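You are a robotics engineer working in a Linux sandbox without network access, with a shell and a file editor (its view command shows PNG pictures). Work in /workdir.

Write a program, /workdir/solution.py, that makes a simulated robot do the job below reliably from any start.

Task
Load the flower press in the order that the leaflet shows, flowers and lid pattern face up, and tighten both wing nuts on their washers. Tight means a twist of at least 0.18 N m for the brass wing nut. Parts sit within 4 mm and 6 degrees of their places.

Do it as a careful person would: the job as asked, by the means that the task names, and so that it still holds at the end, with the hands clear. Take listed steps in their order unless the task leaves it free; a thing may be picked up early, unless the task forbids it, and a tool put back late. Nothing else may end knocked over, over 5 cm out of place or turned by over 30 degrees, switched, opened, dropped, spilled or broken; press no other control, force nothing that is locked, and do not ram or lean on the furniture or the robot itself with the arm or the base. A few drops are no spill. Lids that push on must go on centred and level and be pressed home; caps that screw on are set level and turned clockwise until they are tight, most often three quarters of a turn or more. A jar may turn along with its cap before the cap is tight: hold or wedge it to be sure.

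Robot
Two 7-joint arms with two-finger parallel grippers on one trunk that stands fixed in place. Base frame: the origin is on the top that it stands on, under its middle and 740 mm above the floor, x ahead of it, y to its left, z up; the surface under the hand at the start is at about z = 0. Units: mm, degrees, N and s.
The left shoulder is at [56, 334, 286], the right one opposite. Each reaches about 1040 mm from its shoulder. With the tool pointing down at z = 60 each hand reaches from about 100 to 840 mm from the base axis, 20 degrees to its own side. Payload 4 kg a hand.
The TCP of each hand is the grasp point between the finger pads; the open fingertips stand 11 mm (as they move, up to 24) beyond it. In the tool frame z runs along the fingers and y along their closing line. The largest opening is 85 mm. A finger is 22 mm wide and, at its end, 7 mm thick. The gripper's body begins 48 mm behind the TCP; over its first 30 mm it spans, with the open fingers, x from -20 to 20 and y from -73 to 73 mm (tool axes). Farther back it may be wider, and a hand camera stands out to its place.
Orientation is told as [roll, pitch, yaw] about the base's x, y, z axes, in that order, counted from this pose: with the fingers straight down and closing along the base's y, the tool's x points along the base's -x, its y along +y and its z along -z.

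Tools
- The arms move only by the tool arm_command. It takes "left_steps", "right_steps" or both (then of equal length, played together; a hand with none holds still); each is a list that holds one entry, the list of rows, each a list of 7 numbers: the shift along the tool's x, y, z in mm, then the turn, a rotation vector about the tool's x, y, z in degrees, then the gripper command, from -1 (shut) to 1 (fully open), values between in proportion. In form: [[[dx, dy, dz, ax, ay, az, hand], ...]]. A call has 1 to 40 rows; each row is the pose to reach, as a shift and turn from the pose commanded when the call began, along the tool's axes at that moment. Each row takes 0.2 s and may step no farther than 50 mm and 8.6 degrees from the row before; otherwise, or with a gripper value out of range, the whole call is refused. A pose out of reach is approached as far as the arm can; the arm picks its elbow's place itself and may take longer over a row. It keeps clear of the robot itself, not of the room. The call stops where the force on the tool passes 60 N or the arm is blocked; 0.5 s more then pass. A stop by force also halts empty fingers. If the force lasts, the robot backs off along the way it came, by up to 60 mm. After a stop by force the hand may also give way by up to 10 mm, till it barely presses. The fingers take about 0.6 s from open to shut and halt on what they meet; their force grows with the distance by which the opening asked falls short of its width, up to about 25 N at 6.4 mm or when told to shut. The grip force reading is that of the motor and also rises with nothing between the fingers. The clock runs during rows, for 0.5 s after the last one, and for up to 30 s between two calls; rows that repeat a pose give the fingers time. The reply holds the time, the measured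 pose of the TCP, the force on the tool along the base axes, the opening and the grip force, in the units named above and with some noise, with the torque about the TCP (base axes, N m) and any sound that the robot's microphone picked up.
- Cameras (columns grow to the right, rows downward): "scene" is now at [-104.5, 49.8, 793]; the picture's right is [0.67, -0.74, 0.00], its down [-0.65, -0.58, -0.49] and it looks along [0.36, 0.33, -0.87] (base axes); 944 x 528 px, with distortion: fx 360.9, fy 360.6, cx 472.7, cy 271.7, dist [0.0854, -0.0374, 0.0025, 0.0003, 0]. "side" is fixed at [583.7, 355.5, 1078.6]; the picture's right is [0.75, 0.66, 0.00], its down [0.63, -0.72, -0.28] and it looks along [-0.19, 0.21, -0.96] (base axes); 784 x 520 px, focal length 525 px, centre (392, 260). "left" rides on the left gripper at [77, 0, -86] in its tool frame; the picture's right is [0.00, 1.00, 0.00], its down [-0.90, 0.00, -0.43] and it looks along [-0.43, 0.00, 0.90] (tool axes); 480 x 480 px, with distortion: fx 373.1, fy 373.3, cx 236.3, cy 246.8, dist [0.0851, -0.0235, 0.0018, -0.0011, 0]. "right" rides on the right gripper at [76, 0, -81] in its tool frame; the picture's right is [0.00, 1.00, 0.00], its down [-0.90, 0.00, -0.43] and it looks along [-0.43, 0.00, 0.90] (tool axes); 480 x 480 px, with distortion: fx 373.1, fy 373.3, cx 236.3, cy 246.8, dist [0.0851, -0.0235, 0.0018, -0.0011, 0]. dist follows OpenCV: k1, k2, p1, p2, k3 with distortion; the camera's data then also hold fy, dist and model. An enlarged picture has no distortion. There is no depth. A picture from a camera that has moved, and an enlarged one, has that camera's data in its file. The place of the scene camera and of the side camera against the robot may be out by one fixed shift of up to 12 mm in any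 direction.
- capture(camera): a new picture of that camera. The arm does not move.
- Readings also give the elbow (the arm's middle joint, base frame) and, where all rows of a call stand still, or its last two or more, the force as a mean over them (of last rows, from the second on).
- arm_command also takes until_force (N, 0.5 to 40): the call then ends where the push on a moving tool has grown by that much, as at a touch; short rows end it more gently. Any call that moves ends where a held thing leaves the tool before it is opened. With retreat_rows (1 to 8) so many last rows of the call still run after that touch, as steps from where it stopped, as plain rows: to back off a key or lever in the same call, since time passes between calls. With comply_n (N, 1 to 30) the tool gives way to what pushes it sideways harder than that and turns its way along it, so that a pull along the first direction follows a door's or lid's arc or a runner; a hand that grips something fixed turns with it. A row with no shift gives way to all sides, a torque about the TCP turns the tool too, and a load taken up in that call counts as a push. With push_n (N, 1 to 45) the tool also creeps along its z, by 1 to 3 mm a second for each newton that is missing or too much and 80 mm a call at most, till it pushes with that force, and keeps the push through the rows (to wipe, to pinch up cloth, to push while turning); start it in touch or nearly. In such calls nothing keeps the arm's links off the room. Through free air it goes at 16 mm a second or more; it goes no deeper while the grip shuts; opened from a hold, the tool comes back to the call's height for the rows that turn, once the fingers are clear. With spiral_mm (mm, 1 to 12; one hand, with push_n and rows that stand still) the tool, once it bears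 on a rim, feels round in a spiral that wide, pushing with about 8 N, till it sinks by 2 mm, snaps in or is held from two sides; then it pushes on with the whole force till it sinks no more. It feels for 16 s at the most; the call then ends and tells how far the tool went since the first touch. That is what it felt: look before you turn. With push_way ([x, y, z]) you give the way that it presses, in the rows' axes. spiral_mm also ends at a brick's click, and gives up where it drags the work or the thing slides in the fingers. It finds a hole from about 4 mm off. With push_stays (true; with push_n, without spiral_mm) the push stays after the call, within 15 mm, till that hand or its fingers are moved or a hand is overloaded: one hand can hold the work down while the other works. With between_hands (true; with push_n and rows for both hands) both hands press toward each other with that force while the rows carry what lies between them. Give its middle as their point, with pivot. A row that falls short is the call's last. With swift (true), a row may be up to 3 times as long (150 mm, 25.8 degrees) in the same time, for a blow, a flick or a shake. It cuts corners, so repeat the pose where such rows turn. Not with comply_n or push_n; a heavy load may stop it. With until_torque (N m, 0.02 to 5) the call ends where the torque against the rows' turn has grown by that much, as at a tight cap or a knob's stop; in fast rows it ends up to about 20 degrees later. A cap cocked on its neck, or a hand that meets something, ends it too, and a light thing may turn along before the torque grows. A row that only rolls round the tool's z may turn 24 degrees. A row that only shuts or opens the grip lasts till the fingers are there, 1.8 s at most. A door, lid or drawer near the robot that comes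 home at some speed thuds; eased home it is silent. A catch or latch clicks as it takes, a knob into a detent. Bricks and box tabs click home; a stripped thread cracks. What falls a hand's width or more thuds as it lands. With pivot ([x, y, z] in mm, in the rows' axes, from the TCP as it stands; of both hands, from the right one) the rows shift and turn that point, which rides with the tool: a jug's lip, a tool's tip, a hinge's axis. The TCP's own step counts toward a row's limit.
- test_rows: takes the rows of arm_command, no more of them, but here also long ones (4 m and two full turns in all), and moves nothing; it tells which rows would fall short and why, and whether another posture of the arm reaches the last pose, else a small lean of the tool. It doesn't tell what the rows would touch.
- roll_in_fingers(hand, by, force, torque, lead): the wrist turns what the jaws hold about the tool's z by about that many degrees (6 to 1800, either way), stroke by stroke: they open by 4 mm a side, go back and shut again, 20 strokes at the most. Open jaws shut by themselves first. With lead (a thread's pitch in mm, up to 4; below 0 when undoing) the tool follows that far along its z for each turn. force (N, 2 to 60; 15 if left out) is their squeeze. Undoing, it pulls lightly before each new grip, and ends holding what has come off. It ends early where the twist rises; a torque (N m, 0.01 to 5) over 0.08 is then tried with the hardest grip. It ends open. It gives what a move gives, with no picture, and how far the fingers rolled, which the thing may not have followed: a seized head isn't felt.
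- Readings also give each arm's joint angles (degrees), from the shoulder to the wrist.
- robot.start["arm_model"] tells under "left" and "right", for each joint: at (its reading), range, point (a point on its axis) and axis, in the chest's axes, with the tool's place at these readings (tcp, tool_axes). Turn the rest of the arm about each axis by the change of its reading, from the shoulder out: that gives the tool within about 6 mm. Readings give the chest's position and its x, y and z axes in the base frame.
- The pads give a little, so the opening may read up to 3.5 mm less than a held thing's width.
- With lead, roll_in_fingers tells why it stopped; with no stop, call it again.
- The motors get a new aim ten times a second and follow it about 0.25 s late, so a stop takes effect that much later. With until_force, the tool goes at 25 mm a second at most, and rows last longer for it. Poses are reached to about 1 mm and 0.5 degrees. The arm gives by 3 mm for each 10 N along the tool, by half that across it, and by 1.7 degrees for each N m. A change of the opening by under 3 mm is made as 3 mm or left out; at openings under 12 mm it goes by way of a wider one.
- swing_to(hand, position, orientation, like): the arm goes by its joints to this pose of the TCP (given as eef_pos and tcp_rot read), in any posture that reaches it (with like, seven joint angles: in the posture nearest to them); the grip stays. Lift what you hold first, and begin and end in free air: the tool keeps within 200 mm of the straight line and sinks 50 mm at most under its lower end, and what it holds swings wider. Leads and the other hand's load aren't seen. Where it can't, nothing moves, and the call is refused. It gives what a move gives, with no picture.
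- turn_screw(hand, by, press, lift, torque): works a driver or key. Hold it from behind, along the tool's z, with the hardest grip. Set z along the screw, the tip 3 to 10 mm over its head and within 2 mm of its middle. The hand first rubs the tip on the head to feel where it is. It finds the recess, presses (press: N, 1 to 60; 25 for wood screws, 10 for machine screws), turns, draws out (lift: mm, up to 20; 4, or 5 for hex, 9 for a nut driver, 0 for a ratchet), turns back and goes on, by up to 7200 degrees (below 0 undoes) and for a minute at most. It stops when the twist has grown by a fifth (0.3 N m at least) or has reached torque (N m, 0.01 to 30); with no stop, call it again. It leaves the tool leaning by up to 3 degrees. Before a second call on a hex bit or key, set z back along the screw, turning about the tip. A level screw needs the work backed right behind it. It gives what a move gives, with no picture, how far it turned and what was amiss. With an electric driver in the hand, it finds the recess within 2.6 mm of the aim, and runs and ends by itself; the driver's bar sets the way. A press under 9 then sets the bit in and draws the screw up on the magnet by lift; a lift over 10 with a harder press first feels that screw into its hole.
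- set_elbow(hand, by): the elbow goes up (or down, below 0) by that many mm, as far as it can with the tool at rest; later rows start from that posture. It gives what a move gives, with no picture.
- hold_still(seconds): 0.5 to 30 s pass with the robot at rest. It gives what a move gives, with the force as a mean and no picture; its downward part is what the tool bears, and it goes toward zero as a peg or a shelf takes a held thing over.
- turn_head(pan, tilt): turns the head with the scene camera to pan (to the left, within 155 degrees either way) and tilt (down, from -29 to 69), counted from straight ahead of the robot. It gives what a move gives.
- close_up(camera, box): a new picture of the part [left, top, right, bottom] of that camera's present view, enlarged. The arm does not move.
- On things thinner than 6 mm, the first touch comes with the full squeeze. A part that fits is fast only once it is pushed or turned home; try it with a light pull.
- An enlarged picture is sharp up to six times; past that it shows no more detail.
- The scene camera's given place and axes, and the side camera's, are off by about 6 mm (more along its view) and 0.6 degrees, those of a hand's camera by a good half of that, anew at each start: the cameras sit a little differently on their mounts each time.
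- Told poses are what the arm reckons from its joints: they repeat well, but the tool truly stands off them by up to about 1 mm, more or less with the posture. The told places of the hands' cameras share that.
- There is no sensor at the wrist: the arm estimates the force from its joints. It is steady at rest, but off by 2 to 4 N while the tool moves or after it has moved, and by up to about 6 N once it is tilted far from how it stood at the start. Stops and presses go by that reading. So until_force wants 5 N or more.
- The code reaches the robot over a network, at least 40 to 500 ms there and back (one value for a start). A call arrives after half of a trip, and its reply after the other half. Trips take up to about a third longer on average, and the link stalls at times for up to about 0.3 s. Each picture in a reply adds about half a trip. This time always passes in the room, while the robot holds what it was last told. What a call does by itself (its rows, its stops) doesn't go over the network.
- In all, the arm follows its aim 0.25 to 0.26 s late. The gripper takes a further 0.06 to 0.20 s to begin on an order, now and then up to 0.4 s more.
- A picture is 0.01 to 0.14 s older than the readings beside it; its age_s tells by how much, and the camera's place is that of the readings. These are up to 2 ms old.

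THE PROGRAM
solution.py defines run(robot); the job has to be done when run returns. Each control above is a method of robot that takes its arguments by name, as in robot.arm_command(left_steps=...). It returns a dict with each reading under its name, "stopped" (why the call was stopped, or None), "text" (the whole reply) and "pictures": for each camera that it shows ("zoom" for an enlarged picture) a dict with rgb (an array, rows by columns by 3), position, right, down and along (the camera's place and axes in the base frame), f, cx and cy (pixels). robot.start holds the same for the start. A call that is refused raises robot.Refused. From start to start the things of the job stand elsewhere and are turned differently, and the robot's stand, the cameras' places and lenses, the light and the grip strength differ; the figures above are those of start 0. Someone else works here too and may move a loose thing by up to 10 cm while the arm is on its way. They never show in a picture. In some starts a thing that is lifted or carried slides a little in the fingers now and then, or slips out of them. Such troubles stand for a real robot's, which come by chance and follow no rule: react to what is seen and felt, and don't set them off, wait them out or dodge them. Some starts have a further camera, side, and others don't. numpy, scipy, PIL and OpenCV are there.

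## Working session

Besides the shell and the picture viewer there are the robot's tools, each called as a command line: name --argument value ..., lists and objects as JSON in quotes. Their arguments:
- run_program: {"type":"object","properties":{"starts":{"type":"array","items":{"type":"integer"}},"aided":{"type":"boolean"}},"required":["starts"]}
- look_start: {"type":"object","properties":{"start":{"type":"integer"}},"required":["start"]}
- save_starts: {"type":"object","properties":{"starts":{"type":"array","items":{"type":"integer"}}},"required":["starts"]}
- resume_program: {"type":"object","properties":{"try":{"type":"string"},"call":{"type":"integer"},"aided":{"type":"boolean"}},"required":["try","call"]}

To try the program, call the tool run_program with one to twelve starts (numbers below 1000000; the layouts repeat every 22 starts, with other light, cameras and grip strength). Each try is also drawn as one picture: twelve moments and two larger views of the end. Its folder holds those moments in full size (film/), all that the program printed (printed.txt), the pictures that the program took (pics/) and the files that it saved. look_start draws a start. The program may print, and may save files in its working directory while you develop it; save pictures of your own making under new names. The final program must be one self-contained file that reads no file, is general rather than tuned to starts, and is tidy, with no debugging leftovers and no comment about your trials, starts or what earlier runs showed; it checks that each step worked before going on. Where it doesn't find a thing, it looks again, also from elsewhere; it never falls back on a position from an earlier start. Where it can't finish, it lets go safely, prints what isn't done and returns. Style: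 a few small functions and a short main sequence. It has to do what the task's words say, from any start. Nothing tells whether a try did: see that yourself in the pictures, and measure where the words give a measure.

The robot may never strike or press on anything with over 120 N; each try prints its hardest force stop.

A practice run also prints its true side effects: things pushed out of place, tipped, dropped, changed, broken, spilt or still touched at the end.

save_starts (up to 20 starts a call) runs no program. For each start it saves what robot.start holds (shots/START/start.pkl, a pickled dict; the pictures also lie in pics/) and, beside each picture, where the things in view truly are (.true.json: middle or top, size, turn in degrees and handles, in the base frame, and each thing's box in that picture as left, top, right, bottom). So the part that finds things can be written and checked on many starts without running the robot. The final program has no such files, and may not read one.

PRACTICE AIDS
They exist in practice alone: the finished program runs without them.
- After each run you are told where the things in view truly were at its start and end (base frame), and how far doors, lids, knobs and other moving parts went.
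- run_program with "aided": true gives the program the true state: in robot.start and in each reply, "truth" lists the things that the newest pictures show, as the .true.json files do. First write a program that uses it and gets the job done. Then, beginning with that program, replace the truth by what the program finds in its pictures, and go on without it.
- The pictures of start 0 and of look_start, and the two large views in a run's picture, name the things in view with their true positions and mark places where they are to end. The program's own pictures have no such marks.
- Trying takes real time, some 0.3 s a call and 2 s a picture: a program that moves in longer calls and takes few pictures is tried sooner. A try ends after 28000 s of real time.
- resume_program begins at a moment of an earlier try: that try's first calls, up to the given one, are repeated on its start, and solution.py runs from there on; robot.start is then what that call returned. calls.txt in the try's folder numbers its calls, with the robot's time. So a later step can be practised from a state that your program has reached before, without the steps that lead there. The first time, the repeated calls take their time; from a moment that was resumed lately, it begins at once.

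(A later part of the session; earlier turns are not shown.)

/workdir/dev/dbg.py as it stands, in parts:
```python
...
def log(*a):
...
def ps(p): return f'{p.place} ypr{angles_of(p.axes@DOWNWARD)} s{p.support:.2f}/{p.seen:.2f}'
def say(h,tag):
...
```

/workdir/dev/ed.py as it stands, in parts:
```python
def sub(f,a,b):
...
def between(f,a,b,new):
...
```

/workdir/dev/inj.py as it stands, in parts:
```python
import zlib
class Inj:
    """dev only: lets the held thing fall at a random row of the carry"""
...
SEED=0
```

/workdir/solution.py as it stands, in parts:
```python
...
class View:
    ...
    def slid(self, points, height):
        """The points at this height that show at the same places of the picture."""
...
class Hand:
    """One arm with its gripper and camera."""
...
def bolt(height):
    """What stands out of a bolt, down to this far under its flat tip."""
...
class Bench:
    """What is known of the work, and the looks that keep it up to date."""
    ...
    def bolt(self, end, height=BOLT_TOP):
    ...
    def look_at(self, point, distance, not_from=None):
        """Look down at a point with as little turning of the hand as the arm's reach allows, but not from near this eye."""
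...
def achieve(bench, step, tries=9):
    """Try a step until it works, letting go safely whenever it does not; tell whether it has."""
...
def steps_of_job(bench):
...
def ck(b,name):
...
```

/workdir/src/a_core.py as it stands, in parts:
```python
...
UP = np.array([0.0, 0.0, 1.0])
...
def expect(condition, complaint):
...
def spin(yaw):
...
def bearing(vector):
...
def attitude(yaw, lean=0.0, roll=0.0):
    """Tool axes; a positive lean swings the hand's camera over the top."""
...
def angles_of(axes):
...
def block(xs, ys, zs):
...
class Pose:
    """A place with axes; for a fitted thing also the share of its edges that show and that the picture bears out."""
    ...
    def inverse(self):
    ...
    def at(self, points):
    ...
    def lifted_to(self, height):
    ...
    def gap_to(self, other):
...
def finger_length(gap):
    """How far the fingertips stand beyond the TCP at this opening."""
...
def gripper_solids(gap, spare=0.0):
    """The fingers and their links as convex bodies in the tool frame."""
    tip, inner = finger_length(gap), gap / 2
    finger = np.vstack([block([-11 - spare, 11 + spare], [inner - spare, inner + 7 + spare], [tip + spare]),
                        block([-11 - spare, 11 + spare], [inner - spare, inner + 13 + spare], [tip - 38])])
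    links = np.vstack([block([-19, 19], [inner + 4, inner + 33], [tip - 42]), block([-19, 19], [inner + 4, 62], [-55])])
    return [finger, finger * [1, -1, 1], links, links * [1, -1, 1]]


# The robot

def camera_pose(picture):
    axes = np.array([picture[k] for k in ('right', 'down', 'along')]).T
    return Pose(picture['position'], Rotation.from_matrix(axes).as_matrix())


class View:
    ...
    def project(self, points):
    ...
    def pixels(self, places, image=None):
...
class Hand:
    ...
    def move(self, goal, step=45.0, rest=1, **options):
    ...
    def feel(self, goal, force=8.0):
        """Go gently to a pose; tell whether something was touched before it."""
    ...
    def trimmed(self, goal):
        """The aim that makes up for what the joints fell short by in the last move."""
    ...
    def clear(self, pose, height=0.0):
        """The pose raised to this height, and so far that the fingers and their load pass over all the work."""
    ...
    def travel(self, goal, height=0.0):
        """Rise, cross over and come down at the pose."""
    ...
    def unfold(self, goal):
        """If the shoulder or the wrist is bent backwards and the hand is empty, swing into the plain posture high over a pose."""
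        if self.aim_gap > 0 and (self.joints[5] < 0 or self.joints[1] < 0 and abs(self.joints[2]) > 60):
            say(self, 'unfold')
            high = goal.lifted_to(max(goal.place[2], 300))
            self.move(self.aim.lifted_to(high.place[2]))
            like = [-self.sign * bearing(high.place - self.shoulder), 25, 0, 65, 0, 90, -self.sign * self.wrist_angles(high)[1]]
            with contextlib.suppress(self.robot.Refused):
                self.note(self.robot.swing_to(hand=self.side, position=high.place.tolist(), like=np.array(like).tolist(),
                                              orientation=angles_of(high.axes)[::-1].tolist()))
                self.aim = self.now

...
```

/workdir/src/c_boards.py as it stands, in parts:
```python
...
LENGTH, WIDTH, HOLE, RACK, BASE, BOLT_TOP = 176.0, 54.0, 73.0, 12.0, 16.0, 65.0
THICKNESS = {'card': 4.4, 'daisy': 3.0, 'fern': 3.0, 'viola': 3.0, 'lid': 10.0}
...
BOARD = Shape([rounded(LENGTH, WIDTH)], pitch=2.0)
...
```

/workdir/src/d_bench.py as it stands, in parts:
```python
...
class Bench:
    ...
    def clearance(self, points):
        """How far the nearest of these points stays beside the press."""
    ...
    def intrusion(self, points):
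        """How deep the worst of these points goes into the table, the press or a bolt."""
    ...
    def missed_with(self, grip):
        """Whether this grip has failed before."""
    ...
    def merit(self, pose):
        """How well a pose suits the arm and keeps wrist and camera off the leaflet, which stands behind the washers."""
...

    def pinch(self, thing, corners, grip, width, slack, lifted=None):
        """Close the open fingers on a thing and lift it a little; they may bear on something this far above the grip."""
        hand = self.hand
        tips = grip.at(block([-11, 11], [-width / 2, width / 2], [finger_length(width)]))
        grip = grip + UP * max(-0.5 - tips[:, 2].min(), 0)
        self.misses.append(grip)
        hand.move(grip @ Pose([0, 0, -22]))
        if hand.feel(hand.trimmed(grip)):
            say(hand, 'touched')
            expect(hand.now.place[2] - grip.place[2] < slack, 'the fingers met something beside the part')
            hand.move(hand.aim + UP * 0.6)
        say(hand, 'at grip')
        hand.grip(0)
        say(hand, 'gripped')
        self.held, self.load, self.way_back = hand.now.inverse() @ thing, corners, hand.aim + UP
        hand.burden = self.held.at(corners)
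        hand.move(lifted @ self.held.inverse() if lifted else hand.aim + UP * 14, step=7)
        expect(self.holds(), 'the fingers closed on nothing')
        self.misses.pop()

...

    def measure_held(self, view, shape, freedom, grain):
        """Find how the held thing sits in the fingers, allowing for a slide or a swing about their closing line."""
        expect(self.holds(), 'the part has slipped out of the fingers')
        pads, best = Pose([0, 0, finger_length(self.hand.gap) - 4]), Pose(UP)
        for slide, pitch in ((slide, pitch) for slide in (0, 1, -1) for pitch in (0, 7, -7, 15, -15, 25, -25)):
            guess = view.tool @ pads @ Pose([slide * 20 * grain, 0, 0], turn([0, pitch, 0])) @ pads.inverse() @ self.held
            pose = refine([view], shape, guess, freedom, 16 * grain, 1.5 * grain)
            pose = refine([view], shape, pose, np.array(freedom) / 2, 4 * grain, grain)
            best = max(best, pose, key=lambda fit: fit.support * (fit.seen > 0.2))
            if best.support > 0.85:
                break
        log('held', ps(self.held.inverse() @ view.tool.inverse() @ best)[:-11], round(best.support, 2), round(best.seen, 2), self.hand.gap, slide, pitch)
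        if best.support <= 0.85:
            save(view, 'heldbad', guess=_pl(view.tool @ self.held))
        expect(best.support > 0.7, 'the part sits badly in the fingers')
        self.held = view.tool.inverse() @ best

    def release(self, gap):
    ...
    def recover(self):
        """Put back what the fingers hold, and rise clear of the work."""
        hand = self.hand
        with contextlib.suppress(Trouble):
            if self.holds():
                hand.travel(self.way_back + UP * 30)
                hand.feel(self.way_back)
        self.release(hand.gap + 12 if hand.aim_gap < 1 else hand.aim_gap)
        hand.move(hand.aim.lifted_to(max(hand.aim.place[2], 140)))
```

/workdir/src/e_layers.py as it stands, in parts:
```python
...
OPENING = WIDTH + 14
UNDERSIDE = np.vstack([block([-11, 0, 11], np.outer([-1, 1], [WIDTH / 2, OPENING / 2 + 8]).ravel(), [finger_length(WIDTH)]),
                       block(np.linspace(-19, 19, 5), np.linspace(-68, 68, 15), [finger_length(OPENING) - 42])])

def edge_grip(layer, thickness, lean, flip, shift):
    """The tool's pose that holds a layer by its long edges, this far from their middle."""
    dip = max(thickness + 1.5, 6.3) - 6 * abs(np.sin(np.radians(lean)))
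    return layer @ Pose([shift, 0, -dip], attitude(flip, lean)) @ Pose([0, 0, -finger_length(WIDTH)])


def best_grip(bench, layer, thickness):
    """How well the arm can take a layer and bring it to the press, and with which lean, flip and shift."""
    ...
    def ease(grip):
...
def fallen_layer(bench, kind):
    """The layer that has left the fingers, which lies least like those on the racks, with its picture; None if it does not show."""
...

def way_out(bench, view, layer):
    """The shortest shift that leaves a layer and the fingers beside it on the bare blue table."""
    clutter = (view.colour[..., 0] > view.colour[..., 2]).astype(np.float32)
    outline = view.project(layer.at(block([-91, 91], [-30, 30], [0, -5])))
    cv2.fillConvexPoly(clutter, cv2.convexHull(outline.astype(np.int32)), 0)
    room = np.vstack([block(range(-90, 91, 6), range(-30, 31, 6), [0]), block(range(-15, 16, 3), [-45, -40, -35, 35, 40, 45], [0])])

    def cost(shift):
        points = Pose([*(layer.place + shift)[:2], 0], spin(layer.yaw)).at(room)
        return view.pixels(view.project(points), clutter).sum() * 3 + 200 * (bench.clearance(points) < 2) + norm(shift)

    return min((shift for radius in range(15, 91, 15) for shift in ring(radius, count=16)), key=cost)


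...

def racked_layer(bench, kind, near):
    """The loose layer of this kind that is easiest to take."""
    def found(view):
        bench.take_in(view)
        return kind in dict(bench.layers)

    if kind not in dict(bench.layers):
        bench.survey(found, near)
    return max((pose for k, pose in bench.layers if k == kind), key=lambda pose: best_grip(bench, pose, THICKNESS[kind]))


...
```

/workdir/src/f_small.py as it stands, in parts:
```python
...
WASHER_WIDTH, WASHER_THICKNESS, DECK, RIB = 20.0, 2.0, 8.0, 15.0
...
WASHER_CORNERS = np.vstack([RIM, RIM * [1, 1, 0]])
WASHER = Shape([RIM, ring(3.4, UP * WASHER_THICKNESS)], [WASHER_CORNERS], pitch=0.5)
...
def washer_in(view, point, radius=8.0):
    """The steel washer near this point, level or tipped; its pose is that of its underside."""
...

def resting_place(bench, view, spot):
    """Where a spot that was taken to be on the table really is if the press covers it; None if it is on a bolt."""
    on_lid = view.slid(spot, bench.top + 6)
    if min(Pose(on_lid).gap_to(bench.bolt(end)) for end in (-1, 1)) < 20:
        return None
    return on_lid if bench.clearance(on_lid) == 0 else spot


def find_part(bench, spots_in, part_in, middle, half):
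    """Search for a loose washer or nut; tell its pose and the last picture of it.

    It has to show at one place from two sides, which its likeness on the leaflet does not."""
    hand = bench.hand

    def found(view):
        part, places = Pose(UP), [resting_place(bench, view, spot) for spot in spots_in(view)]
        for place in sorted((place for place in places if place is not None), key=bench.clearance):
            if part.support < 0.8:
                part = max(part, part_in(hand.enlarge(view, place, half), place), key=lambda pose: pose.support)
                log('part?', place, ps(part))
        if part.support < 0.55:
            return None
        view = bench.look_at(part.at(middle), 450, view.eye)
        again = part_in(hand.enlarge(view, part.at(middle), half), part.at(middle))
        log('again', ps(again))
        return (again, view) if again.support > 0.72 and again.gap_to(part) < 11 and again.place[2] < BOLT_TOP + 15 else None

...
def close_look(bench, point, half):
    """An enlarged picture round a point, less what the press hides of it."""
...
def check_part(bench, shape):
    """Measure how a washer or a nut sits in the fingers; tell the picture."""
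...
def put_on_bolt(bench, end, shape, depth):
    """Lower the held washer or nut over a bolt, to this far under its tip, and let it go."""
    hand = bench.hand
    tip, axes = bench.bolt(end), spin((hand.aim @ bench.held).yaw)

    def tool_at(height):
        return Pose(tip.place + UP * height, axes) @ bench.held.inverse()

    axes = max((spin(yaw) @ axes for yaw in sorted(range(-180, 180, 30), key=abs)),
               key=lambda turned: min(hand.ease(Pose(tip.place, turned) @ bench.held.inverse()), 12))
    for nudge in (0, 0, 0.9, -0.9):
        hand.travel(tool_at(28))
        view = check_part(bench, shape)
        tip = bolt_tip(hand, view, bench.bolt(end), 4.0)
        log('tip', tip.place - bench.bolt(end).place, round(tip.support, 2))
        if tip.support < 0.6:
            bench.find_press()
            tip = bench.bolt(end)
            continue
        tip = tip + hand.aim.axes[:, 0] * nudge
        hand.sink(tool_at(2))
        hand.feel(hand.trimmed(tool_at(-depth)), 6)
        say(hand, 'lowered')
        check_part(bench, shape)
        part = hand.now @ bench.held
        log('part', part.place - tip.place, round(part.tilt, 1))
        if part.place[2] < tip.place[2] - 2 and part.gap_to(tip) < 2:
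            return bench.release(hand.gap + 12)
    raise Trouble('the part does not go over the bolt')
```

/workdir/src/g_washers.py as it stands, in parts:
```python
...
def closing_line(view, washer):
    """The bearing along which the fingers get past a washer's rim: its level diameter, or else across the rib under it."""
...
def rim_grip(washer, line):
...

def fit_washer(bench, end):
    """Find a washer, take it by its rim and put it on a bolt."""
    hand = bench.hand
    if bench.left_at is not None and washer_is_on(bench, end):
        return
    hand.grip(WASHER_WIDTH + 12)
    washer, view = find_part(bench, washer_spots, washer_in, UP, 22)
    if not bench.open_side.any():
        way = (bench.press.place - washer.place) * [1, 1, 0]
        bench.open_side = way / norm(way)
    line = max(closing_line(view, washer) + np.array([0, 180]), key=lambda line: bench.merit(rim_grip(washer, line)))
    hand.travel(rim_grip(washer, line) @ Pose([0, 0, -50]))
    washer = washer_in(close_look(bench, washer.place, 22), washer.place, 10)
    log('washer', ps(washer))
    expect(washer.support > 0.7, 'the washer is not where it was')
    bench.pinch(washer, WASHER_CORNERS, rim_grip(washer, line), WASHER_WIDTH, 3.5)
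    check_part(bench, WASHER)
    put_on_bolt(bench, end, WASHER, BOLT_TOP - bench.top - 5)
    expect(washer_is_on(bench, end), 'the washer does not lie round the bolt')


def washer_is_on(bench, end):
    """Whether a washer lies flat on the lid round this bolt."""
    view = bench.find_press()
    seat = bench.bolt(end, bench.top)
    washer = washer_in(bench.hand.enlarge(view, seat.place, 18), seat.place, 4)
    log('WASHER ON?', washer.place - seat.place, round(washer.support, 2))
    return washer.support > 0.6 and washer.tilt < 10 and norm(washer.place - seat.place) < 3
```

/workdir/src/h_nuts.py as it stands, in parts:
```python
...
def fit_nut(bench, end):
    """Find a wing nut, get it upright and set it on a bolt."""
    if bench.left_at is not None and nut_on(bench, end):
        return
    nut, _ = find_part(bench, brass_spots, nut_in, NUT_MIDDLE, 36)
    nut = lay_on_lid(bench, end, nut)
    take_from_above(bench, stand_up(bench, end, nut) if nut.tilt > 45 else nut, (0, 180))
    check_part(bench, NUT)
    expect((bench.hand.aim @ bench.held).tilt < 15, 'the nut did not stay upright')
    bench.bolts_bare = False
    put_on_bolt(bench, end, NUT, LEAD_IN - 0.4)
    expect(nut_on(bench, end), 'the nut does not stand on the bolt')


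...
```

```bash
cd /workdir && for s in 2 6 10; do echo == $s; grep -E "^(T|yaw|lost)" runs/035_start$s/log.txt | cut -c1-200; done; cp runs/032_start1/solution.py /tmp/last_full.py
```

```text
== 2
yaw 90.75159536162786 15.058059500959374
T 58 2 15 z-0.9 F2.6 [(22.8, 0.1), (19.6, 0.1), (17.7, 0.1), (12.3, 0.0)] ['0.84 d[ -1.1 -11.1 -25.8] t9 g15.6', '0.86 d[ -0.6 -11.3 -26.1] t10 g15.6']
T 58 0 16 z-0.6 F2.4 [(22.4, 0.1), (19.2, 4.6), (19.2, 17.0)] ['0.97 d[ 0.7 -0.  -0.2] t0 g19.2', '0.96 d[ 0.7 -0.1 -0.2] t0 g19.2']
T 58 0 16 z-0.8 F2.4 [(22.0, 0.0), (19.2, 5.5), (19.2, 17.3)] ['0.98 d[ 0.6 -0.2 -0.3] t0 g19.2', '0.98 d[ 0.6 -0.3 -0.3] t0 g19.2']
T 52 2 14 z-0.7 F0.4 [(23.2, 0.1), (20.7, 0.2), (16.3, 0.0), (12.7, 0.7)] ['0.99 d[ -0.2  -5.2 -23.1] t9 g12.3', '1.00 d[ -0.8  -5.5 -23.2] t9 g12.3']
== 6
yaw 115.55903691279482 18.040121228029392
T 58 0 16 z-0.6 F-1.0 [(21.6, 0.2), (18.7, 0.3), (18.7, 17.0)] ['0.99 d[ 0.5 -0.5 -0.3] t0 g18.7', '0.99 d[ 0.5 -0.5 -0.3] t0 g18.7']
T 64 -2 16 z-0.7 F-0.7 [(22.0, 0.6), (19.1, 0.5), (19.1, 18.5)] ['0.98 d[ 0.7 -0.7 -0.3] t0 g19.1', '0.99 d[ 0.7 -0.7 -0.3] t0 g19.1']
T 70 0 14 z-0.7 F-1.6 [(23.0, 0.1), (18.7, 1.3), (18.7, 17.2), (18.7, 21.6)] ['0.99 d[ 0.8 -0.4 -0.4] t0 g18.7', '0.99 d[ 0.8 -0.4 -0.4] t0 g18.7']
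T 58 2 16 z-0.8 F-1.5 [(22.0, 0.8), (19.4, 0.1), (15.5, 0.1)] ['0.65 d[-2.3  1.6  0.9] t32 g15.5']
T 52 0 16 z-0.4 F-0.6 [(21.6, 0.2), (18.7, 0.5), (18.7, 17.0)] ['0.86 d[ 0.6 -1.3 -0.9] t2 g18.7', '0.87 d[ 0.6 -1.3 -0.8] t2 g18.7']
T 58 2 16 z-0.7 F-1.1 [(22.0, 0.2), (20.2, 0.1), (16.9, 0.0)] ['0.67 d[  1.1  -2.2 -11. ] t21 g16.9']
T 64 0 14 z-0.6 F-0.8 [(23.0, 0.4), (20.2, 0.2), (17.6, 0.9), (16.6, 17.5)] ['0.98 d[ 0.9 -2.7 -0.2] t1 g16.6', '0.98 d[ 0.9 -2.7 -0.2] t1 g16.6']
T 58 -2 15 z-0.8 F-1.4 [(24.5, 0.3), (21.6, 0.4), (20.2, 17.0), (20.2, 21.6)] ['0.98 d[ 0.1 -0.2 -0.3] t0 g20.2', '0.98 d[ 0.1 -0.2 -0.2] t0 g20.2']
T 58 0 16 z-0.7 F-0.4 [(21.6, 0.0), (20.2, 0.0), (15.8, 0.5)] ['0.91 d[  3.7  -7.3 -26.1] t11 g15.8', '0.86 d[  3.8  -8.1 -26. ] t10 g15.8']
T 58 -2 16 z-0.8 F-1.0 [(22.0, 0.1), (19.4, 1.5), (19.4, 17.8)] ['0.99 d[ 0.9 -0.3 -0.5] t0 g19.4', '0.99 d[ 0.9 -0.3 -0.4] t0 g19.4']
T 70 2 16 z-0.4 F-0.4 [(22.3, 0.0), (19.1, 0.2), (16.6, 0.1)] ['0.49 d[-1.   3.7  7.4] t27 g16.6']
T 64 -2 16 z-0.7 F-1.2 [(22.3, 0.1), (19.4, 0.0), (19.4, 17.1)] ['0.98 d[-0.3 -0.2 -0.3] t0 g19.4', '0.98 d[-0.3 -0.2 -0.2] t0 g19.4']
T 52 2 16 z-0.5 F-1.6 [(22.3, 0.1), (17.6, 0.8), (15.5, 0.2)] ['0.61 d[-1.1  3.1 12. ] t29 g15.5']
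T 70 0 16 z-0.4 F-0.9 [(21.6, 0.0), (18.7, 6.2), (18.7, 16.6)] ['1.00 d[ 0.7 -0.9  0.8] t2 g18.7', '0.99 d[ 0.7 -0.8  0.8] t2 g18.7']
== 10
yaw 79.58488518677197 14.779091718462837
T 64 0 16 z-0.7 F1.8 [(22.0, 0.1), (18.7, 0.0), (18.7, 16.8)] ['1.00 d[ 0.  -1.1  0.4] t1 g18.7', '1.00 d[ 0.  -1.1  0.4] t1 g18.7']
```

```bash
cd /workdir
python - <<'E'
exec(open('dev/ed.py').read())
# core
sub('a_core.py','''    return [finger, finger * [1, -1, 1], links, links * [1, -1, 1]]
''','''    return [finger, finger * [1, -1, 1], links, links * [1, -1, 1]]


def gripper_points(width, opening):
    """Points all over the gripper as it closes from an opening to a width, in the tool frame."""
    across = np.outer([-1, 1], [width / 2, opening / 2 + 8]).ravel()
    return np.vstack([block([-11, 0, 11], across, finger_length(width) - np.arange(0, 40, 12)),
                      block(np.linspace(-19, 19, 5), np.linspace(-1, 1, 15) * (opening / 2 + 34), [finger_length(opening) - 42]),
                      block([-20, 20], np.linspace(-70, 70, 9), [-50, -75]), block([-45, 45], [-40, 0, 40], [-85, -120, -160])])
''')
sub('a_core.py',"if self.aim_gap > 0 and (self.joints[5]","if not self.burden.any() and (self.joints[5]")
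# bench
between('d_bench.py',"    def pinch(self","    def measure_held",'''    def pinch(self, thing, corners, grip, width, slack, lifted=None, gaps=(0,)):
        """Close the open fingers on a thing and lift it a little; they may bear on something this far above the grip."""
        hand = self.hand
        tips = grip.at(block([-11, 11], [-width / 2, width / 2], [finger_length(width)]))
        grip = grip + UP * np.clip(self.intrusion(tips) - 1.8, 0, 6)
        self.misses.append(grip)
        hand.move(grip @ Pose([0, 0, -22]))
        if hand.feel(hand.trimmed(grip)):
            say(hand, 'touched')
            expect(hand.now.place[2] - grip.place[2] < slack, 'the fingers met something beside the part')
            hand.move(hand.aim + UP * (finger_length(width) - finger_length(hand.gap)) / 5)
        say(hand, 'at grip')
        for gap in gaps:
            hand.grip(gap)
        say(hand, 'gripped')
        self.held, self.load, self.way_back = hand.now.inverse() @ thing, corners, hand.aim + UP
        expect(self.holds(), 'the fingers closed on nothing')
        hand.burden = self.held.at(corners)
        hand.move(lifted @ self.held.inverse() if lifted else hand.aim + UP * 14, step=7)
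        expect(self.holds(), 'the part has slipped out of the fingers')
        self.misses.pop()

    def holds(self):
        return self.held is not None and self.hand.gap > self.hand.aim_gap + 2

''')
sub('d_bench.py',"self.release(hand.gap + 12 if hand.aim_gap < 1 else hand.aim_gap)","self.release(hand.gap + 12 if hand.aim_gap < 20 else hand.aim_gap)")
# layers
between('e_layers.py',"UNDERSIDE = ","def edge_grip",'''ROUND_LAYER = gripper_points(WIDTH, OPENING)


''')
s=open('src/e_layers.py').read().replace('UNDERSIDE','ROUND_LAYER');open('src/e_layers.py','w').write(s)
sub('e_layers.py',"cramp = np.clip(bench.intrusion(grip.at(ROUND_LAYER)) - 2, 0, 8)","cramp = np.clip(bench.intrusion(grip.at(ROUND_LAYER)) - 3.5, 0, 8)")
between('e_layers.py',"def way_out","def racked_layer",'''def best_shove(bench, view, layer):
    """Where the shut fingers come down behind a layer's edge, and the shift that brings it out onto the bare blue table."""
    hand, level = bench.hand, Pose(layer.place, spin(layer.yaw)).lifted_to(max(layer.at(BOARD.lines[0])[:, 2].min() - 5, 0))
    clutter = (view.colour[..., 0] > view.colour[..., 2]).astype(np.float32)
    outline = view.project(layer.at(block([-91, 91], [-30, 30], [0, -5])))
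    cv2.fillConvexPoly(clutter, cv2.convexHull(outline.astype(np.int32)), 0)
    area = level.at(block(range(-88, 89, 8), range(-24, 25, 8), [0]))

    def worth(shove):
        start, shift = shove
        swept = np.vstack([area + shift, start.at(block([-10, 0, 10], [-7, 0, 7], [finger_length(0)]))])
        cramp = max(bench.intrusion((start + shift * k).at(gripper_points(0, 0))) for k in (0, 0.5, 1))
        jam = bench.intrusion(area + shift + UP * 3) - bench.intrusion(area + UP * 3)
        return (min(hand.ease(start), hand.ease(start + shift), 8) * 5 + min(bench.clearance(level.place + shift), 80)
                + (level + shift).gap_to(bench.press) / 5 - view.pixels(view.project(swept), clutter).sum()
                - 200 * (cramp > 1) - 100 * (jam > 3) - 60 * bench.missed_with(start))

    pushes = [((101 * way, 0), (-65 * way, 0)) for way in (-1, 1)]
    pushes += [((along, 40 * way), (0, -45 * way)) for way in (-1, 1) for along in (0, -35, 35, -75, 75)]
    shoves = [(level @ Pose([*behind, 3 * abs(np.sin(np.radians(lean))) * 4], attitude(bearing(shift) + flip, lean)) @ Pose([0, 0, -finger_length(0)]),
               level.axes[:, :2] @ shift) for behind, shift in pushes for flip in (-90, 90) for lean in (0, 15, -15, 30, -30)]
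    return max(shoves, key=worth)


def shove_clear(bench, view, layer):
    """Push a layer that leans on something or lies hemmed in towards the open."""
    hand, (start, shift) = bench.hand, best_shove(bench, view, layer)
    log('shove', ps(bench.press.inverse() @ start), shift @ bench.press.axes)
    bench.misses = [start]
    hand.grip(0)
    hand.travel(start + UP * 30)
    if hand.feel(hand.trimmed(start)):
        hand.move(hand.aim + UP)
    say(hand, 'behind it')
    hand.feel(hand.aim + shift, 10)
    say(hand, 'shoved')
    hand.move(hand.aim - shift / 10 + UP * 40, step=10)
    hand.grip(OPENING)
    bench.left_at = layer.place + shift / 2


def freed_layer(bench, kind):
    """The layer that has left the fingers, lying so that they get round it; None if it does not show."""
    for _ in range(4):
        layer, view = fallen_layer(bench, kind)
        if not layer:
            break
        grip = edge_grip(layer, THICKNESS[kind], *best_grip(bench, layer, THICKNESS[kind])[1])
        log('cramp', round(bench.intrusion(grip.at(ROUND_LAYER)), 1), len(bench.misses))
        if bench.intrusion(grip.at(ROUND_LAYER)) < 6 and len(bench.misses) < 2:
            break
        shove_clear(bench, view, layer)
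    return layer


''')
sub('e_layers.py',"Pose([*behind, 3 * abs(np.sin(np.radians(lean))) * 4], attitude(bearing(shift) + flip, lean))","Pose([*behind, abs(lean) / 5], attitude(bearing(shift) + flip, lean))")
# small parts
sub('f_small.py',"key=lambda turned: min(hand.ease(Pose(tip.place, turned) @ bench.held.inverse()), 12))","key=lambda turned: bench.merit(Pose(tip.place, turned) @ bench.held.inverse()))")
between('g_washers.py',"def fit_washer","def washer_is_on",'''def low_grip(bench, washer):
    """The grip on a washer that lies flat: the hand leans far over, so that the fingertips' corners get down to its rim."""
    def worth(grip):
        cramp = np.clip(bench.intrusion(grip.at(gripper_points(WASHER_WIDTH, WASHER_WIDTH + 12))) - 2.5, 0, 8)
        return bench.merit(grip) - 8 * cramp - 30 * bench.missed_with(grip) - abs(angles_of(grip.axes)[1] - 61) / 4

    return max((Pose(washer.place, spin(yaw)) @ Pose([-2.5, 0, -1.8], attitude(0, lean)) @ Pose([11, 0, -finger_length(WASHER_WIDTH)])
                for yaw in range(0, 360, 15) for lean in (61, 53)), key=worth)


def measure_washer(bench, washer, hover):
    """The loose washer near this pose, seen from close by."""
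    bench.hand.travel(hover)
    seen = washer_in(close_look(bench, washer.place, 22), washer.place, 10)
    log('washer', ps(seen))
    expect(seen.support > 0.7, 'the washer is not where it was')
    return seen


def take_washer(bench):
    """Find a washer and take it by its rim: from above if it stands clear of what it lies on, or else from the side."""
    hand = bench.hand
    hand.grip(WASHER_WIDTH + 12)
    washer, view = find_part(bench, washer_spots, washer_in, UP, 22)
    if not bench.open_side.any():
        way = (bench.press.place - washer.place) * [1, 1, 0]
        bench.open_side = way / norm(way)
    line = max(closing_line(view, washer) + np.array([0, 180]), key=lambda line: bench.merit(rim_grip(washer, line)))
    washer = measure_washer(bench, washer, hand.clear(rim_grip(washer, line)))
    if (washer.tilt > 10 or abs(washer.place[2] - RIB) < 2.5) and len(bench.misses) % 3 < 2:
        return bench.pinch(washer, WASHER_CORNERS, rim_grip(washer, line), WASHER_WIDTH, 3.5)
    grip = low_grip(bench, washer)
    log('low grip', ps(grip), round(hand.ease(grip)))
    seen = measure_washer(bench, washer, grip @ Pose([0, 0, -60]))
    bench.pinch(seen, WASHER_CORNERS, grip + (seen.place - washer.place), WASHER_WIDTH, 3.5, gaps=(22, 19, 16))


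def fit_washer(bench, end):
    """Put a washer on a bolt and see that it lies flat on the lid."""
    if bench.left_at is None or not washer_is_on(bench, end):
        take_washer(bench)
        check_part(bench, WASHER)
        put_on_bolt(bench, end, WASHER, BOLT_TOP - bench.top - 5)
        expect(washer_is_on(bench, end), 'the washer does not lie round the bolt')


''')
E
cat dev/ed.py; sed -n '/^def best_shove/,/^def shove_clear/p' src/e_layers.py | awk '{print length($0)}' | sort -n | tail -2
```

```text
def sub(f,a,b):
    s=open('/workdir/src/'+f).read(); assert s.count(a)==1,(f,a[:60],s.count(a)); open('/workdir/src/'+f,'w').write(s.replace(a,b))
def between(f,a,b,new):
    "replace from the start of a up to (not including) b"
    s=open('/workdir/src/'+f).read(); assert s.count(a)==1,(f,a,s.count(a)); i=s.index(a); j=s.index(b,i+len(a)) if b else len(s)
    open('/workdir/src/'+f,'w').write(s[:i]+new+s[j:])
126
127
```

```bash
cd /workdir && python - <<'E'
exec(open('dev/ed.py').read())
between('f_small.py',"def resting_place","    def found(view):",'''def resting_place(bench, view, spot):
    """Where a spot that was taken to be on the table really is if the press covers it."""
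    on_lid = view.slid(spot, bench.top + 6)
    return on_lid if bench.clearance(on_lid) == 0 else spot


def find_part(bench, end, spots_in, part_in, middle, half):
    """Search for a washer or nut for this bolt; tell its pose and the last picture of it.

    It has to show at one place from two sides, which its likeness on the leaflet does not."""
    hand = bench.hand

''')
sub('f_small.py',"sorted((place for place in places if place is not None), key=bench.clearance):\n            if part.support < 0.8:","sorted(places, key=bench.clearance):\n            if part.support < 0.8 and bench.bolt(-end).gap_to(Pose(place)) > 15:")
sub('g_washers.py',"def take_washer(bench):","def take_washer(bench, end):")
sub('g_washers.py',"find_part(bench, washer_spots","find_part(bench, end, washer_spots")
sub('g_washers.py',"        take_washer(bench)\n","        take_washer(bench, end)\n")
sub('h_nuts.py',"find_part(bench, brass_spots","find_part(bench, end, brass_spots")
E
cat dev/inj.py > dev/x8.py; cat >> dev/x8.py <<'E'
def run(robot):
    robot=Inj(robot)
    side = 'left' if robot.start['pictures']['scene']['along'][1] > 0 else 'right'
    bench = robot.bench = Bench(Hand(robot, side))
    steps = steps_of_job(bench)
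    while steps:
        n=steps[0][0]
        robot.count=int(robot.rng.integers(2,14)) if 'washer' in n else int(robot.rng.integers(2,50)) if 'set on' in n else None
        if not achieve(bench, steps[0][1]): break
        log('DONE', steps[0][0], bench.hand.reply['time'])
        steps.pop(0)
        ck(bench, f'left{len(steps)}')
    bench.look_at(bench.press.place,380)
E
python dev/mk.py x8 && python -c "import ast;ast.parse(open('solution.py').read())"
```

```text
(no output)
```

run_program --starts '[5,8,14,17,21,38]'

```text
start 5: the program ran to its end; ended at 1081 s after 880 calls; force stops 0; side effects: none; picture: runs/036_start5/film.png
truly, at the start (base frame, mm): flower press base middle [420.0, 508.0, 33.0], turned -180.0 degrees; corrugated card layer middle [617.0, 671.0, 14.0], turned -176.0 degrees; blue daisy blotter middle [201.0, 498.0, 14.0], turned -178.0 degrees; corrugated card layer middle [198.0, 581.0, 14.0], turned -178.0 degrees; cream fern blotter middle [624.0, 589.0, 14.0], turned -176.0 degrees; corrugated card layer middle [630.0, 506.0, 14.0], turned -176.0 degrees; pink viola blotter middle [195.0, 664.0, 14.0], turned -178.0 degrees; corrugated card layer middle [204.0, 415.0, 14.0], turned -178.0 degrees; wooden press lid middle [636.0, 423.0, 17.0], turned -176.0 degrees; steel washer middle [431.0, 384.0, 16.0], turned 179.0 degrees; steel washer middle [381.0, 385.0, 16.0], turned 179.0 degrees; brass wing nut middle [473.0, 619.0, 6.0], turned 143.0 degrees; brass wing nut middle [355.0, 448.0, 6.0], turned 60.0 degrees; flower press leaflet middle [466.0, 204.0, 133.0], turned -170.0 degrees; white tray middle [580.0, -35.0, 12.0], turned 0.0 degrees; ribbed drying rack middle [200.0, 539.0,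 6.0], turned -178.0 degrees
truly, at the end (base frame, mm): flower press base middle [421.0, 510.0, 33.0], turned 179.0 degrees; corrugated card layer middle [421.0, 509.0, 25.0], turned 179.0 degrees; blue daisy blotter middle [420.0, 510.0, 22.0], turned 179.0 degrees; corrugated card layer middle [420.0, 510.0, 33.0], turned 178.0 degrees; cream fern blotter middle [421.0, 509.0, 29.0], turned 178.0 degrees; corrugated card layer middle [421.0, 509.0, 18.0], turned 178.0 degrees; pink viola blotter middle [420.0, 510.0, 37.0], turned 178.0 degrees; corrugated card layer middle [421.0, 509.0, 41.0], turned 178.0 degrees; wooden press lid middle [421.0, 509.0, 48.0], turned 178.0 degrees; steel washer middle [494.0, 507.0, 54.0], turned 177.0 degrees; steel washer middle [348.0, 511.0, 54.0], turned 176.0 degrees; brass wing nut middle [494.0, 508.0, 64.0], turned 20.0 degrees; brass wing nut middle [348.0, 512.0, 64.0], turned -171.0 degrees; flower press leaflet middle [466.0, 204.0, 133.0], turned -170.0 degrees; hardware block middle [406.0, 385.0, 8.0], turned 179.0 degrees; white tray middle [580.0, -35.0, 12.0], turned 0.0 degrees
truly, parts that move: pink mailer left inner wall turns from 90 (shut) to 0 (open) degrees: 0 at the start, 0 to 0 on the way, 0 at the end
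Trying again: the part has slipped out of the fingers.
A wing nut is tight at 0.42 N m.
Trying again: the part has slipped out of the fingers.
A wing nut is tight at 0.43 N m.

start 8: the program ran to its end; ended at 1128 s after 879 calls; force stops 0; side effects: none; picture: runs/036_start8/film.png
truly, at the start (base frame, mm): flower press base middle [406.0, 486.0, 33.0], turned 174.0 degrees; corrugated card layer middle [625.0, 668.0, 14.0], turned -178.0 degrees; blue daisy blotter middle [208.0, 504.0, 14.0], turned 173.0 degrees; corrugated card layer middle [218.0, 587.0, 14.0], turned 173.0 degrees; cream fern blotter middle [629.0, 585.0, 14.0], turned -178.0 degrees; corrugated card layer middle [632.0, 503.0, 14.0], turned -178.0 degrees; pink viola blotter middle [228.0, 669.0, 14.0], turned 173.0 degrees; corrugated card layer middle [198.0, 422.0, 14.0], turned 173.0 degrees; wooden press lid middle [636.0, 420.0, 17.0], turned -178.0 degrees; steel washer middle [449.0, 402.0, 16.0], turned 176.0 degrees; steel washer middle [399.0, 406.0, 16.0], turned 176.0 degrees; brass wing nut middle [395.0, 611.0, 6.0], turned 37.0 degrees; brass wing nut middle [452.0, 606.0, 6.0], turned 98.0 degrees; flower press leaflet middle [509.0, 238.0, 133.0], turned 176.0 degrees; white tray middle [580.0, -35.0, 12.0], turned 0.0 degrees; pressing block middle [290.0, -200.0, 18.0], turned 20.0 degrees
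truly, at the end (base frame, mm): flower press base middle [405.0, 483.0, 33.0], turned 172.0 degrees; corrugated card layer middle [405.0, 483.0, 33.0], turned 172.0 degrees; blue daisy blotter middle [405.0, 483.0, 22.0], turned 172.0 degrees; corrugated card layer middle [406.0, 483.0, 25.0], turned 172.0 degrees; cream fern blotter middle [405.0, 484.0, 29.0], turned -8.0 degrees; corrugated card layer middle [404.0, 483.0, 18.0], turned 172.0 degrees; pink viola blotter middle [405.0, 483.0, 37.0], turned 172.0 degrees; corrugated card layer middle [405.0, 483.0, 41.0], turned 172.0 degrees; wooden press lid middle [405.0, 484.0, 48.0], turned -8.0 degrees; steel washer middle [477.0, 472.0, 54.0], turned 173.0 degrees; steel washer middle [333.0, 493.0, 54.0], turned 173.0 degrees; brass wing nut middle [333.0, 494.0, 64.0], turned -146.0 degrees; brass wing nut middle [477.0, 473.0, 64.0], turned 63.0 degrees; hardware block middle [424.0, 404.0, 8.0], turned 176.0 degrees; flower press leaflet middle [509.0, 238.0, 133.0], turned 176.0 degrees; white tray middle [580.0, -35.0, 12.0], turned 0.0 degrees
truly, parts that move: pink mailer left inner wall turns from 90 (shut) to 0 (open) degrees: 0 at the start, 0 to 0 on the way, 0 at the end; pink mailer left wall top turns from 90 (shut) to 0 (open) degrees: 0 at the start, 0 to 0 on the way, 0 at the end
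Trying again: the part has slipped out of the fingers.
A wing nut is tight at 0.40 N m.
Trying again: the part has slipped out of the fingers.
A wing nut is tight at 0.40 N m.

start 14: the program ran to its end; ended at 780 s after 354 calls; force stops 0; side effects: press card on the floor; picture: runs/036_start14/film.png
truly, at the start (base frame, mm): flower press base middle [423.0, 484.0, 33.0], turned -179.0 degrees; corrugated card layer middle [618.0, 652.0, 14.0], turned -180.0 degrees; blue daisy blotter middle [224.0, 488.0, 14.0], turned 176.0 degrees; corrugated card layer middle [230.0, 571.0, 14.0], turned 176.0 degrees; cream fern blotter middle [618.0, 569.0, 14.0], turned -180.0 degrees; corrugated card layer middle [618.0, 486.0, 14.0], turned -180.0 degrees; pink viola blotter middle [237.0, 654.0, 14.0], turned 176.0 degrees; corrugated card layer middle [218.0, 405.0, 14.0], turned 176.0 degrees; wooden press lid middle [619.0, 403.0, 17.0], turned -180.0 degrees; steel washer middle [445.0, 402.0, 16.0], turned -180.0 degrees; steel washer middle [395.0, 402.0, 16.0], turned -180.0 degrees; brass wing nut middle [488.0, 594.0, 6.0], turned 0.0 degrees; brass wing nut middle [401.0, 596.0, 6.0], turned 95.0 degrees; flower press leaflet middle [361.0, 210.0, 133.0], turned -168.0 degrees; white tray middle [580.0, -35.0, 12.0], turned 0.0 degrees; ribbed drying rack middle [618.0, 528.0, 6.0], turned -180.0 degrees
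truly, at the end (base frame, mm): flower press base middle [423.0, 484.0, 33.0], turned -179.0 degrees; corrugated card layer middle [420.0, 483.0, 44.0], turned -180.0 degrees; blue daisy blotter middle [224.0, 488.0, 14.0], turned 176.0 degrees; corrugated card layer middle [597.0, 939.0, -738.0], turned -169.0 degrees; cream fern blotter middle [618.0, 569.0, 14.0], turned -180.0 degrees; corrugated card layer middle [618.0, 486.0, 14.0], turned -180.0 degrees; pink viola blotter middle [237.0, 654.0, 14.0], turned 176.0 degrees; corrugated card layer middle [212.0, 408.0, 14.0], turned 175.0 degrees; wooden press lid middle [619.0, 403.0, 17.0], turned -180.0 degrees; steel washer middle [445.0, 402.0, 16.0], turned -180.0 degrees; steel washer middle [395.0, 402.0, 16.0], turned -180.0 degrees; brass wing nut middle [488.0, 594.0, 6.0], turned 0.0 degrees; brass wing nut middle [401.0, 596.0, 6.0], turned 95.0 degrees; flower press leaflet middle [361.0, 210.0, 133.0], turned -168.0 degrees; hardware block middle [420.0, 402.0, 8.0], turned -180.0 degrees; ribbed drying rack middle [227.0, 530.0, 6.0], turned 176.0 degrees
Trying again: the part has slipped out of the fingers.
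Trying again: not all that is needed can be seen.
Trying again: not all that is needed can be seen.
Trying again: the part has slipped out of the fingers.
Trying again: not all that is needed can be seen.
Trying again: the part has slipped out of the fingers.
Trying again: not all that is needed can be seen.
Trying again: not all that is needed can be seen.
Trying again: not all that is needed can be seen.

start 17: the program ran to its end; ended at 1382 s after 986 calls; force stops 0; side effects: none; picture: runs/036_start17/film.png
truly, at the start (base frame, mm): flower press base middle [445.0, 499.0, 33.0], turned -158.0 degrees; corrugated card layer middle [649.0, 657.0, 14.0], turned -177.0 degrees; blue daisy blotter middle [195.0, 502.0, 14.0], turned -177.0 degrees; corrugated card layer middle [191.0, 585.0, 14.0], turned -177.0 degrees; cream fern blotter middle [654.0, 574.0, 14.0], turned -177.0 degrees; corrugated card layer middle [659.0, 491.0, 14.0], turned -177.0 degrees; pink viola blotter middle [187.0, 668.0, 14.0], turned -177.0 degrees; corrugated card layer middle [198.0, 419.0, 14.0], turned -177.0 degrees; wooden press lid middle [663.0, 408.0, 17.0], turned -177.0 degrees; steel washer middle [445.0, 402.0, 16.0], turned -180.0 degrees; steel washer middle [395.0, 402.0, 16.0], turned -180.0 degrees; brass wing nut middle [449.0, 594.0, 6.0], turned 101.0 degrees; brass wing nut middle [507.0, 628.0, 6.0], turned -73.0 degrees; flower press leaflet middle [458.0, 246.0, 133.0], turned -177.0 degrees; hardware block middle [420.0, 402.0, 8.0], turned -180.0 degrees; ribbed drying rack middle [193.0, 543.0, 6.0], turned -177.0 degrees
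truly, at the end (base frame, mm): flower press base middle [448.0, 456.0, 33.0], turned 154.0 degrees; corrugated card layer middle [447.0, 456.0, 25.0], turned 155.0 degrees; blue daisy blotter middle [448.0, 456.0, 22.0], turned 154.0 degrees; corrugated card layer middle [448.0, 456.0, 33.0], turned 154.0 degrees; cream fern blotter middle [448.0, 456.0, 29.0], turned 154.0 degrees; corrugated card layer middle [448.0, 456.0, 18.0], turned 154.0 degrees; pink viola blotter middle [448.0, 456.0, 37.0], turned 154.0 degrees; corrugated card layer middle [448.0, 455.0, 41.0], turned 154.0 degrees; wooden press lid middle [447.0, 456.0, 48.0], turned 154.0 degrees; steel washer middle [514.0, 425.0, 54.0], turned 132.0 degrees; steel washer middle [382.0, 487.0, 54.0], turned 132.0 degrees; brass wing nut middle [514.0, 425.0, 64.0], turned -40.0 degrees; brass wing nut middle [382.0, 488.0, 64.0], turned 100.0 degrees; hardware block middle [416.0, 387.0, 8.0], turned 171.0 degrees; flower press leaflet middle [458.0, 246.0, 133.0], turned -177.0 degrees; ribbed drying rack middle [656.0, 532.0, 6.0], turned -177.0 degrees
truly, parts that move: pink mailer left inner wall turns from 90 (shut) to 0 (open) degrees: 0 at the start, 0 to 0 on the way, 0 at the end; pink mailer left wall top turns from 90 (shut) to 0 (open) degrees: 0 at the start, 0 to 0 on the way, 0 at the end
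Trying again: the part has slipped out of the fingers.
Trying again: the nut is not where it was.
Trying again: not all that is needed can be seen.
A wing nut is tight at 0.43 N m.
Trying again: the part has slipped out of the fingers.
A wing nut is tight at 0.37 N m.

start 21: the program ran to its end; ended at 1365 s after 879 calls; force stops 0; side effects: none; picture: runs/036_start21/film.png
truly, at the start (base frame, mm): flower press base middle [417.0, 620.0, 33.0], turned 15.0 degrees; corrugated card layer middle [635.0, 677.0, 14.0], turned 179.0 degrees; blue daisy blotter middle [196.0, 493.0, 14.0], turned -178.0 degrees; corrugated card layer middle [192.0, 576.0, 14.0], turned -178.0 degrees; cream fern blotter middle [634.0, 594.0, 14.0], turned 179.0 degrees; corrugated card layer middle [634.0, 511.0, 14.0], turned 179.0 degrees; pink viola blotter middle [189.0, 659.0, 14.0], turned -178.0 degrees; corrugated card layer middle [199.0, 410.0, 14.0], turned -178.0 degrees; wooden press lid middle [633.0, 428.0, 17.0], turned 179.0 degrees; steel washer middle [439.0, 389.0, 16.0], turned 174.0 degrees; steel washer middle [390.0, 394.0, 16.0], turned 174.0 degrees; brass wing nut middle [492.0, 515.0, 6.0], turned -116.0 degrees; brass wing nut middle [341.0, 541.0, 6.0], turned -160.0 degrees; flower press leaflet middle [456.0, 219.0, 133.0], turned 173.0 degrees; ribbed drying rack middle [194.0, 535.0, 6.0], turned -178.0 degrees; white tray middle [580.0, -35.0, 12.0], turned 0.0 degrees
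truly, at the end (base frame, mm): 
truly, parts that move: pink mailer left inner wall turns from 90 (shut) to 0 (open) degrees: 0 at the start, 0 to 0 on the way, 0 at the end; pink mailer left wall top turns from 90 (shut) to 0 (open) degrees: 0 at the start, 0 to 0 on the way, 0 at the end
Trying again: the part has slipped out of the fingers.
Trying again: the part has slipped out of the fingers.
A wing nut is tight at 0.44 N m.
Trying again: the arm does not get there.
Trying again: the part has slipped out of the fingers.
Trying again: the part has slipped out of the fingers.
Trying again: the part has slipped out of the fingers.
Trying again: not all that is needed can be seen.
Trying again: not all that is needed can be seen.
Trying again: not all that is needed can be seen.
Trying again: not all that is needed can be seen.
Trying again: not all that is needed can be seen.

start 38: the program ran to its end; ended at 1146 s after 856 calls; force stops 0; side effects: none; picture: runs/036_start38/film.png
truly, at the start (base frame, mm): flower press base middle [569.0, -561.0, 33.0], turned 79.0 degrees; corrugated card layer middle [711.0, -767.0, 14.0], turned 91.0 degrees; blue daisy blotter middle [538.0, -336.0, 14.0], turned 81.0 degrees; corrugated card layer middle [620.0, -350.0, 14.0], turned 81.0 degrees; cream fern blotter middle [628.0, -769.0, 14.0], turned 91.0 degrees; corrugated card layer middle [545.0, -772.0, 14.0], turned 91.0 degrees; pink viola blotter middle [702.0, -363.0, 14.0], turned 81.0 degrees; corrugated card layer middle [456.0, -323.0, 14.0], turned 81.0 degrees; wooden press lid middle [462.0, -774.0, 17.0], turned 91.0 degrees; steel washer middle [441.0, -573.0, 16.0], turned 88.0 degrees; steel washer middle [443.0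, -523.0, 16.0], turned 88.0 degrees; brass wing nut middle [670.0, -513.0, 6.0], turned 55.0 degrees; brass wing nut middle [498.0, -651.0, 6.0], turned 90.0 degrees; pink mailer left lid wing middle [452.0, -26.0, 2.0], turned to 0.0 degrees (shut 90.0, open 0.0); ribbed drying rack middle [579.0, -343.0, 6.0], turned 81.0 degrees; pink mailer left back ear middle [536.0, -33.0, 2.0], turned to 0.0 degrees (shut 90.0, open 0.0)
truly, at the end (base frame, mm): flower press base middle [568.0, -560.0, 33.0], turned 79.0 degrees; corrugated card layer middle [568.0, -560.0, 41.0], turned 79.0 degrees; blue daisy blotter middle [568.0, -560.0, 22.0], turned -101.0 degrees; corrugated card layer middle [568.0, -559.0, 18.0], turned -101.0 degrees; cream fern blotter middle [569.0, -560.0, 29.0], turned -101.0 degrees; corrugated card layer middle [568.0, -559.0, 25.0], turned -100.0 degrees; pink viola blotter middle [569.0, -560.0, 37.0], turned 79.0 degrees; corrugated card layer middle [568.0, -560.0, 33.0], turned -101.0 degrees; wooden press lid middle [568.0, -560.0, 48.0], turned -100.0 degrees; steel washer middle [581.0, -488.0, 54.0], turned 80.0 degrees; steel washer middle [555.0, -631.0, 54.0], turned 114.0 degrees; brass wing nut middle [532.0, -529.0, 6.0], turned -141.0 degrees; brass wing nut middle [555.0, -631.0, 64.0], turned 113.0 degrees; pink mailer left lid wing middle [452.0, -26.0, 2.0], turned to 0.0 degrees (shut 90.0, open 0.0); pink mailer left back ear middle [536.0, -33.0, 2.0], turned to 0.0 degrees (shut 90.0, open 0.0); wax melt box middle [480.0, -165.0, 9.0], turned 174.0 degrees
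truly, parts that move: pink mailer left lid wing turns from 90 (shut) to 0 (open) degrees: 0 at the start, 0 to 0 on the way, 0 at the end; pink mailer left back ear turns from 90 (shut) to 0 (open) degrees: 0 at the start, 0 to 0 on the way, 0 at the end; pink mailer left inner wall turns from 90 (shut) to 0 (open) degrees: 0 at the start, 0 to 0 on the way, 0 at the end
Trying again: the part has slipped out of the fingers.
Trying again: the part has slipped out of the fingers.
Trying again: the part has slipped out of the fingers.
Trying again: the fingers closed on nothing.
Trying again: the fingers closed on nothing.
A wing nut is tight at 0.42 N m.
Trying again: the part has slipped out of the fingers.
Trying again: the arm does not get there.
Trying again: the arm does not get there.
Trying again: the nut is not where it was.
Trying again: the nut is not where it was.
Trying again: the nut is not where it was.
Trying again: the nut is not where it was.
Trying again: the nut is not where it was.
Trying again: the nut is not where it was.
```

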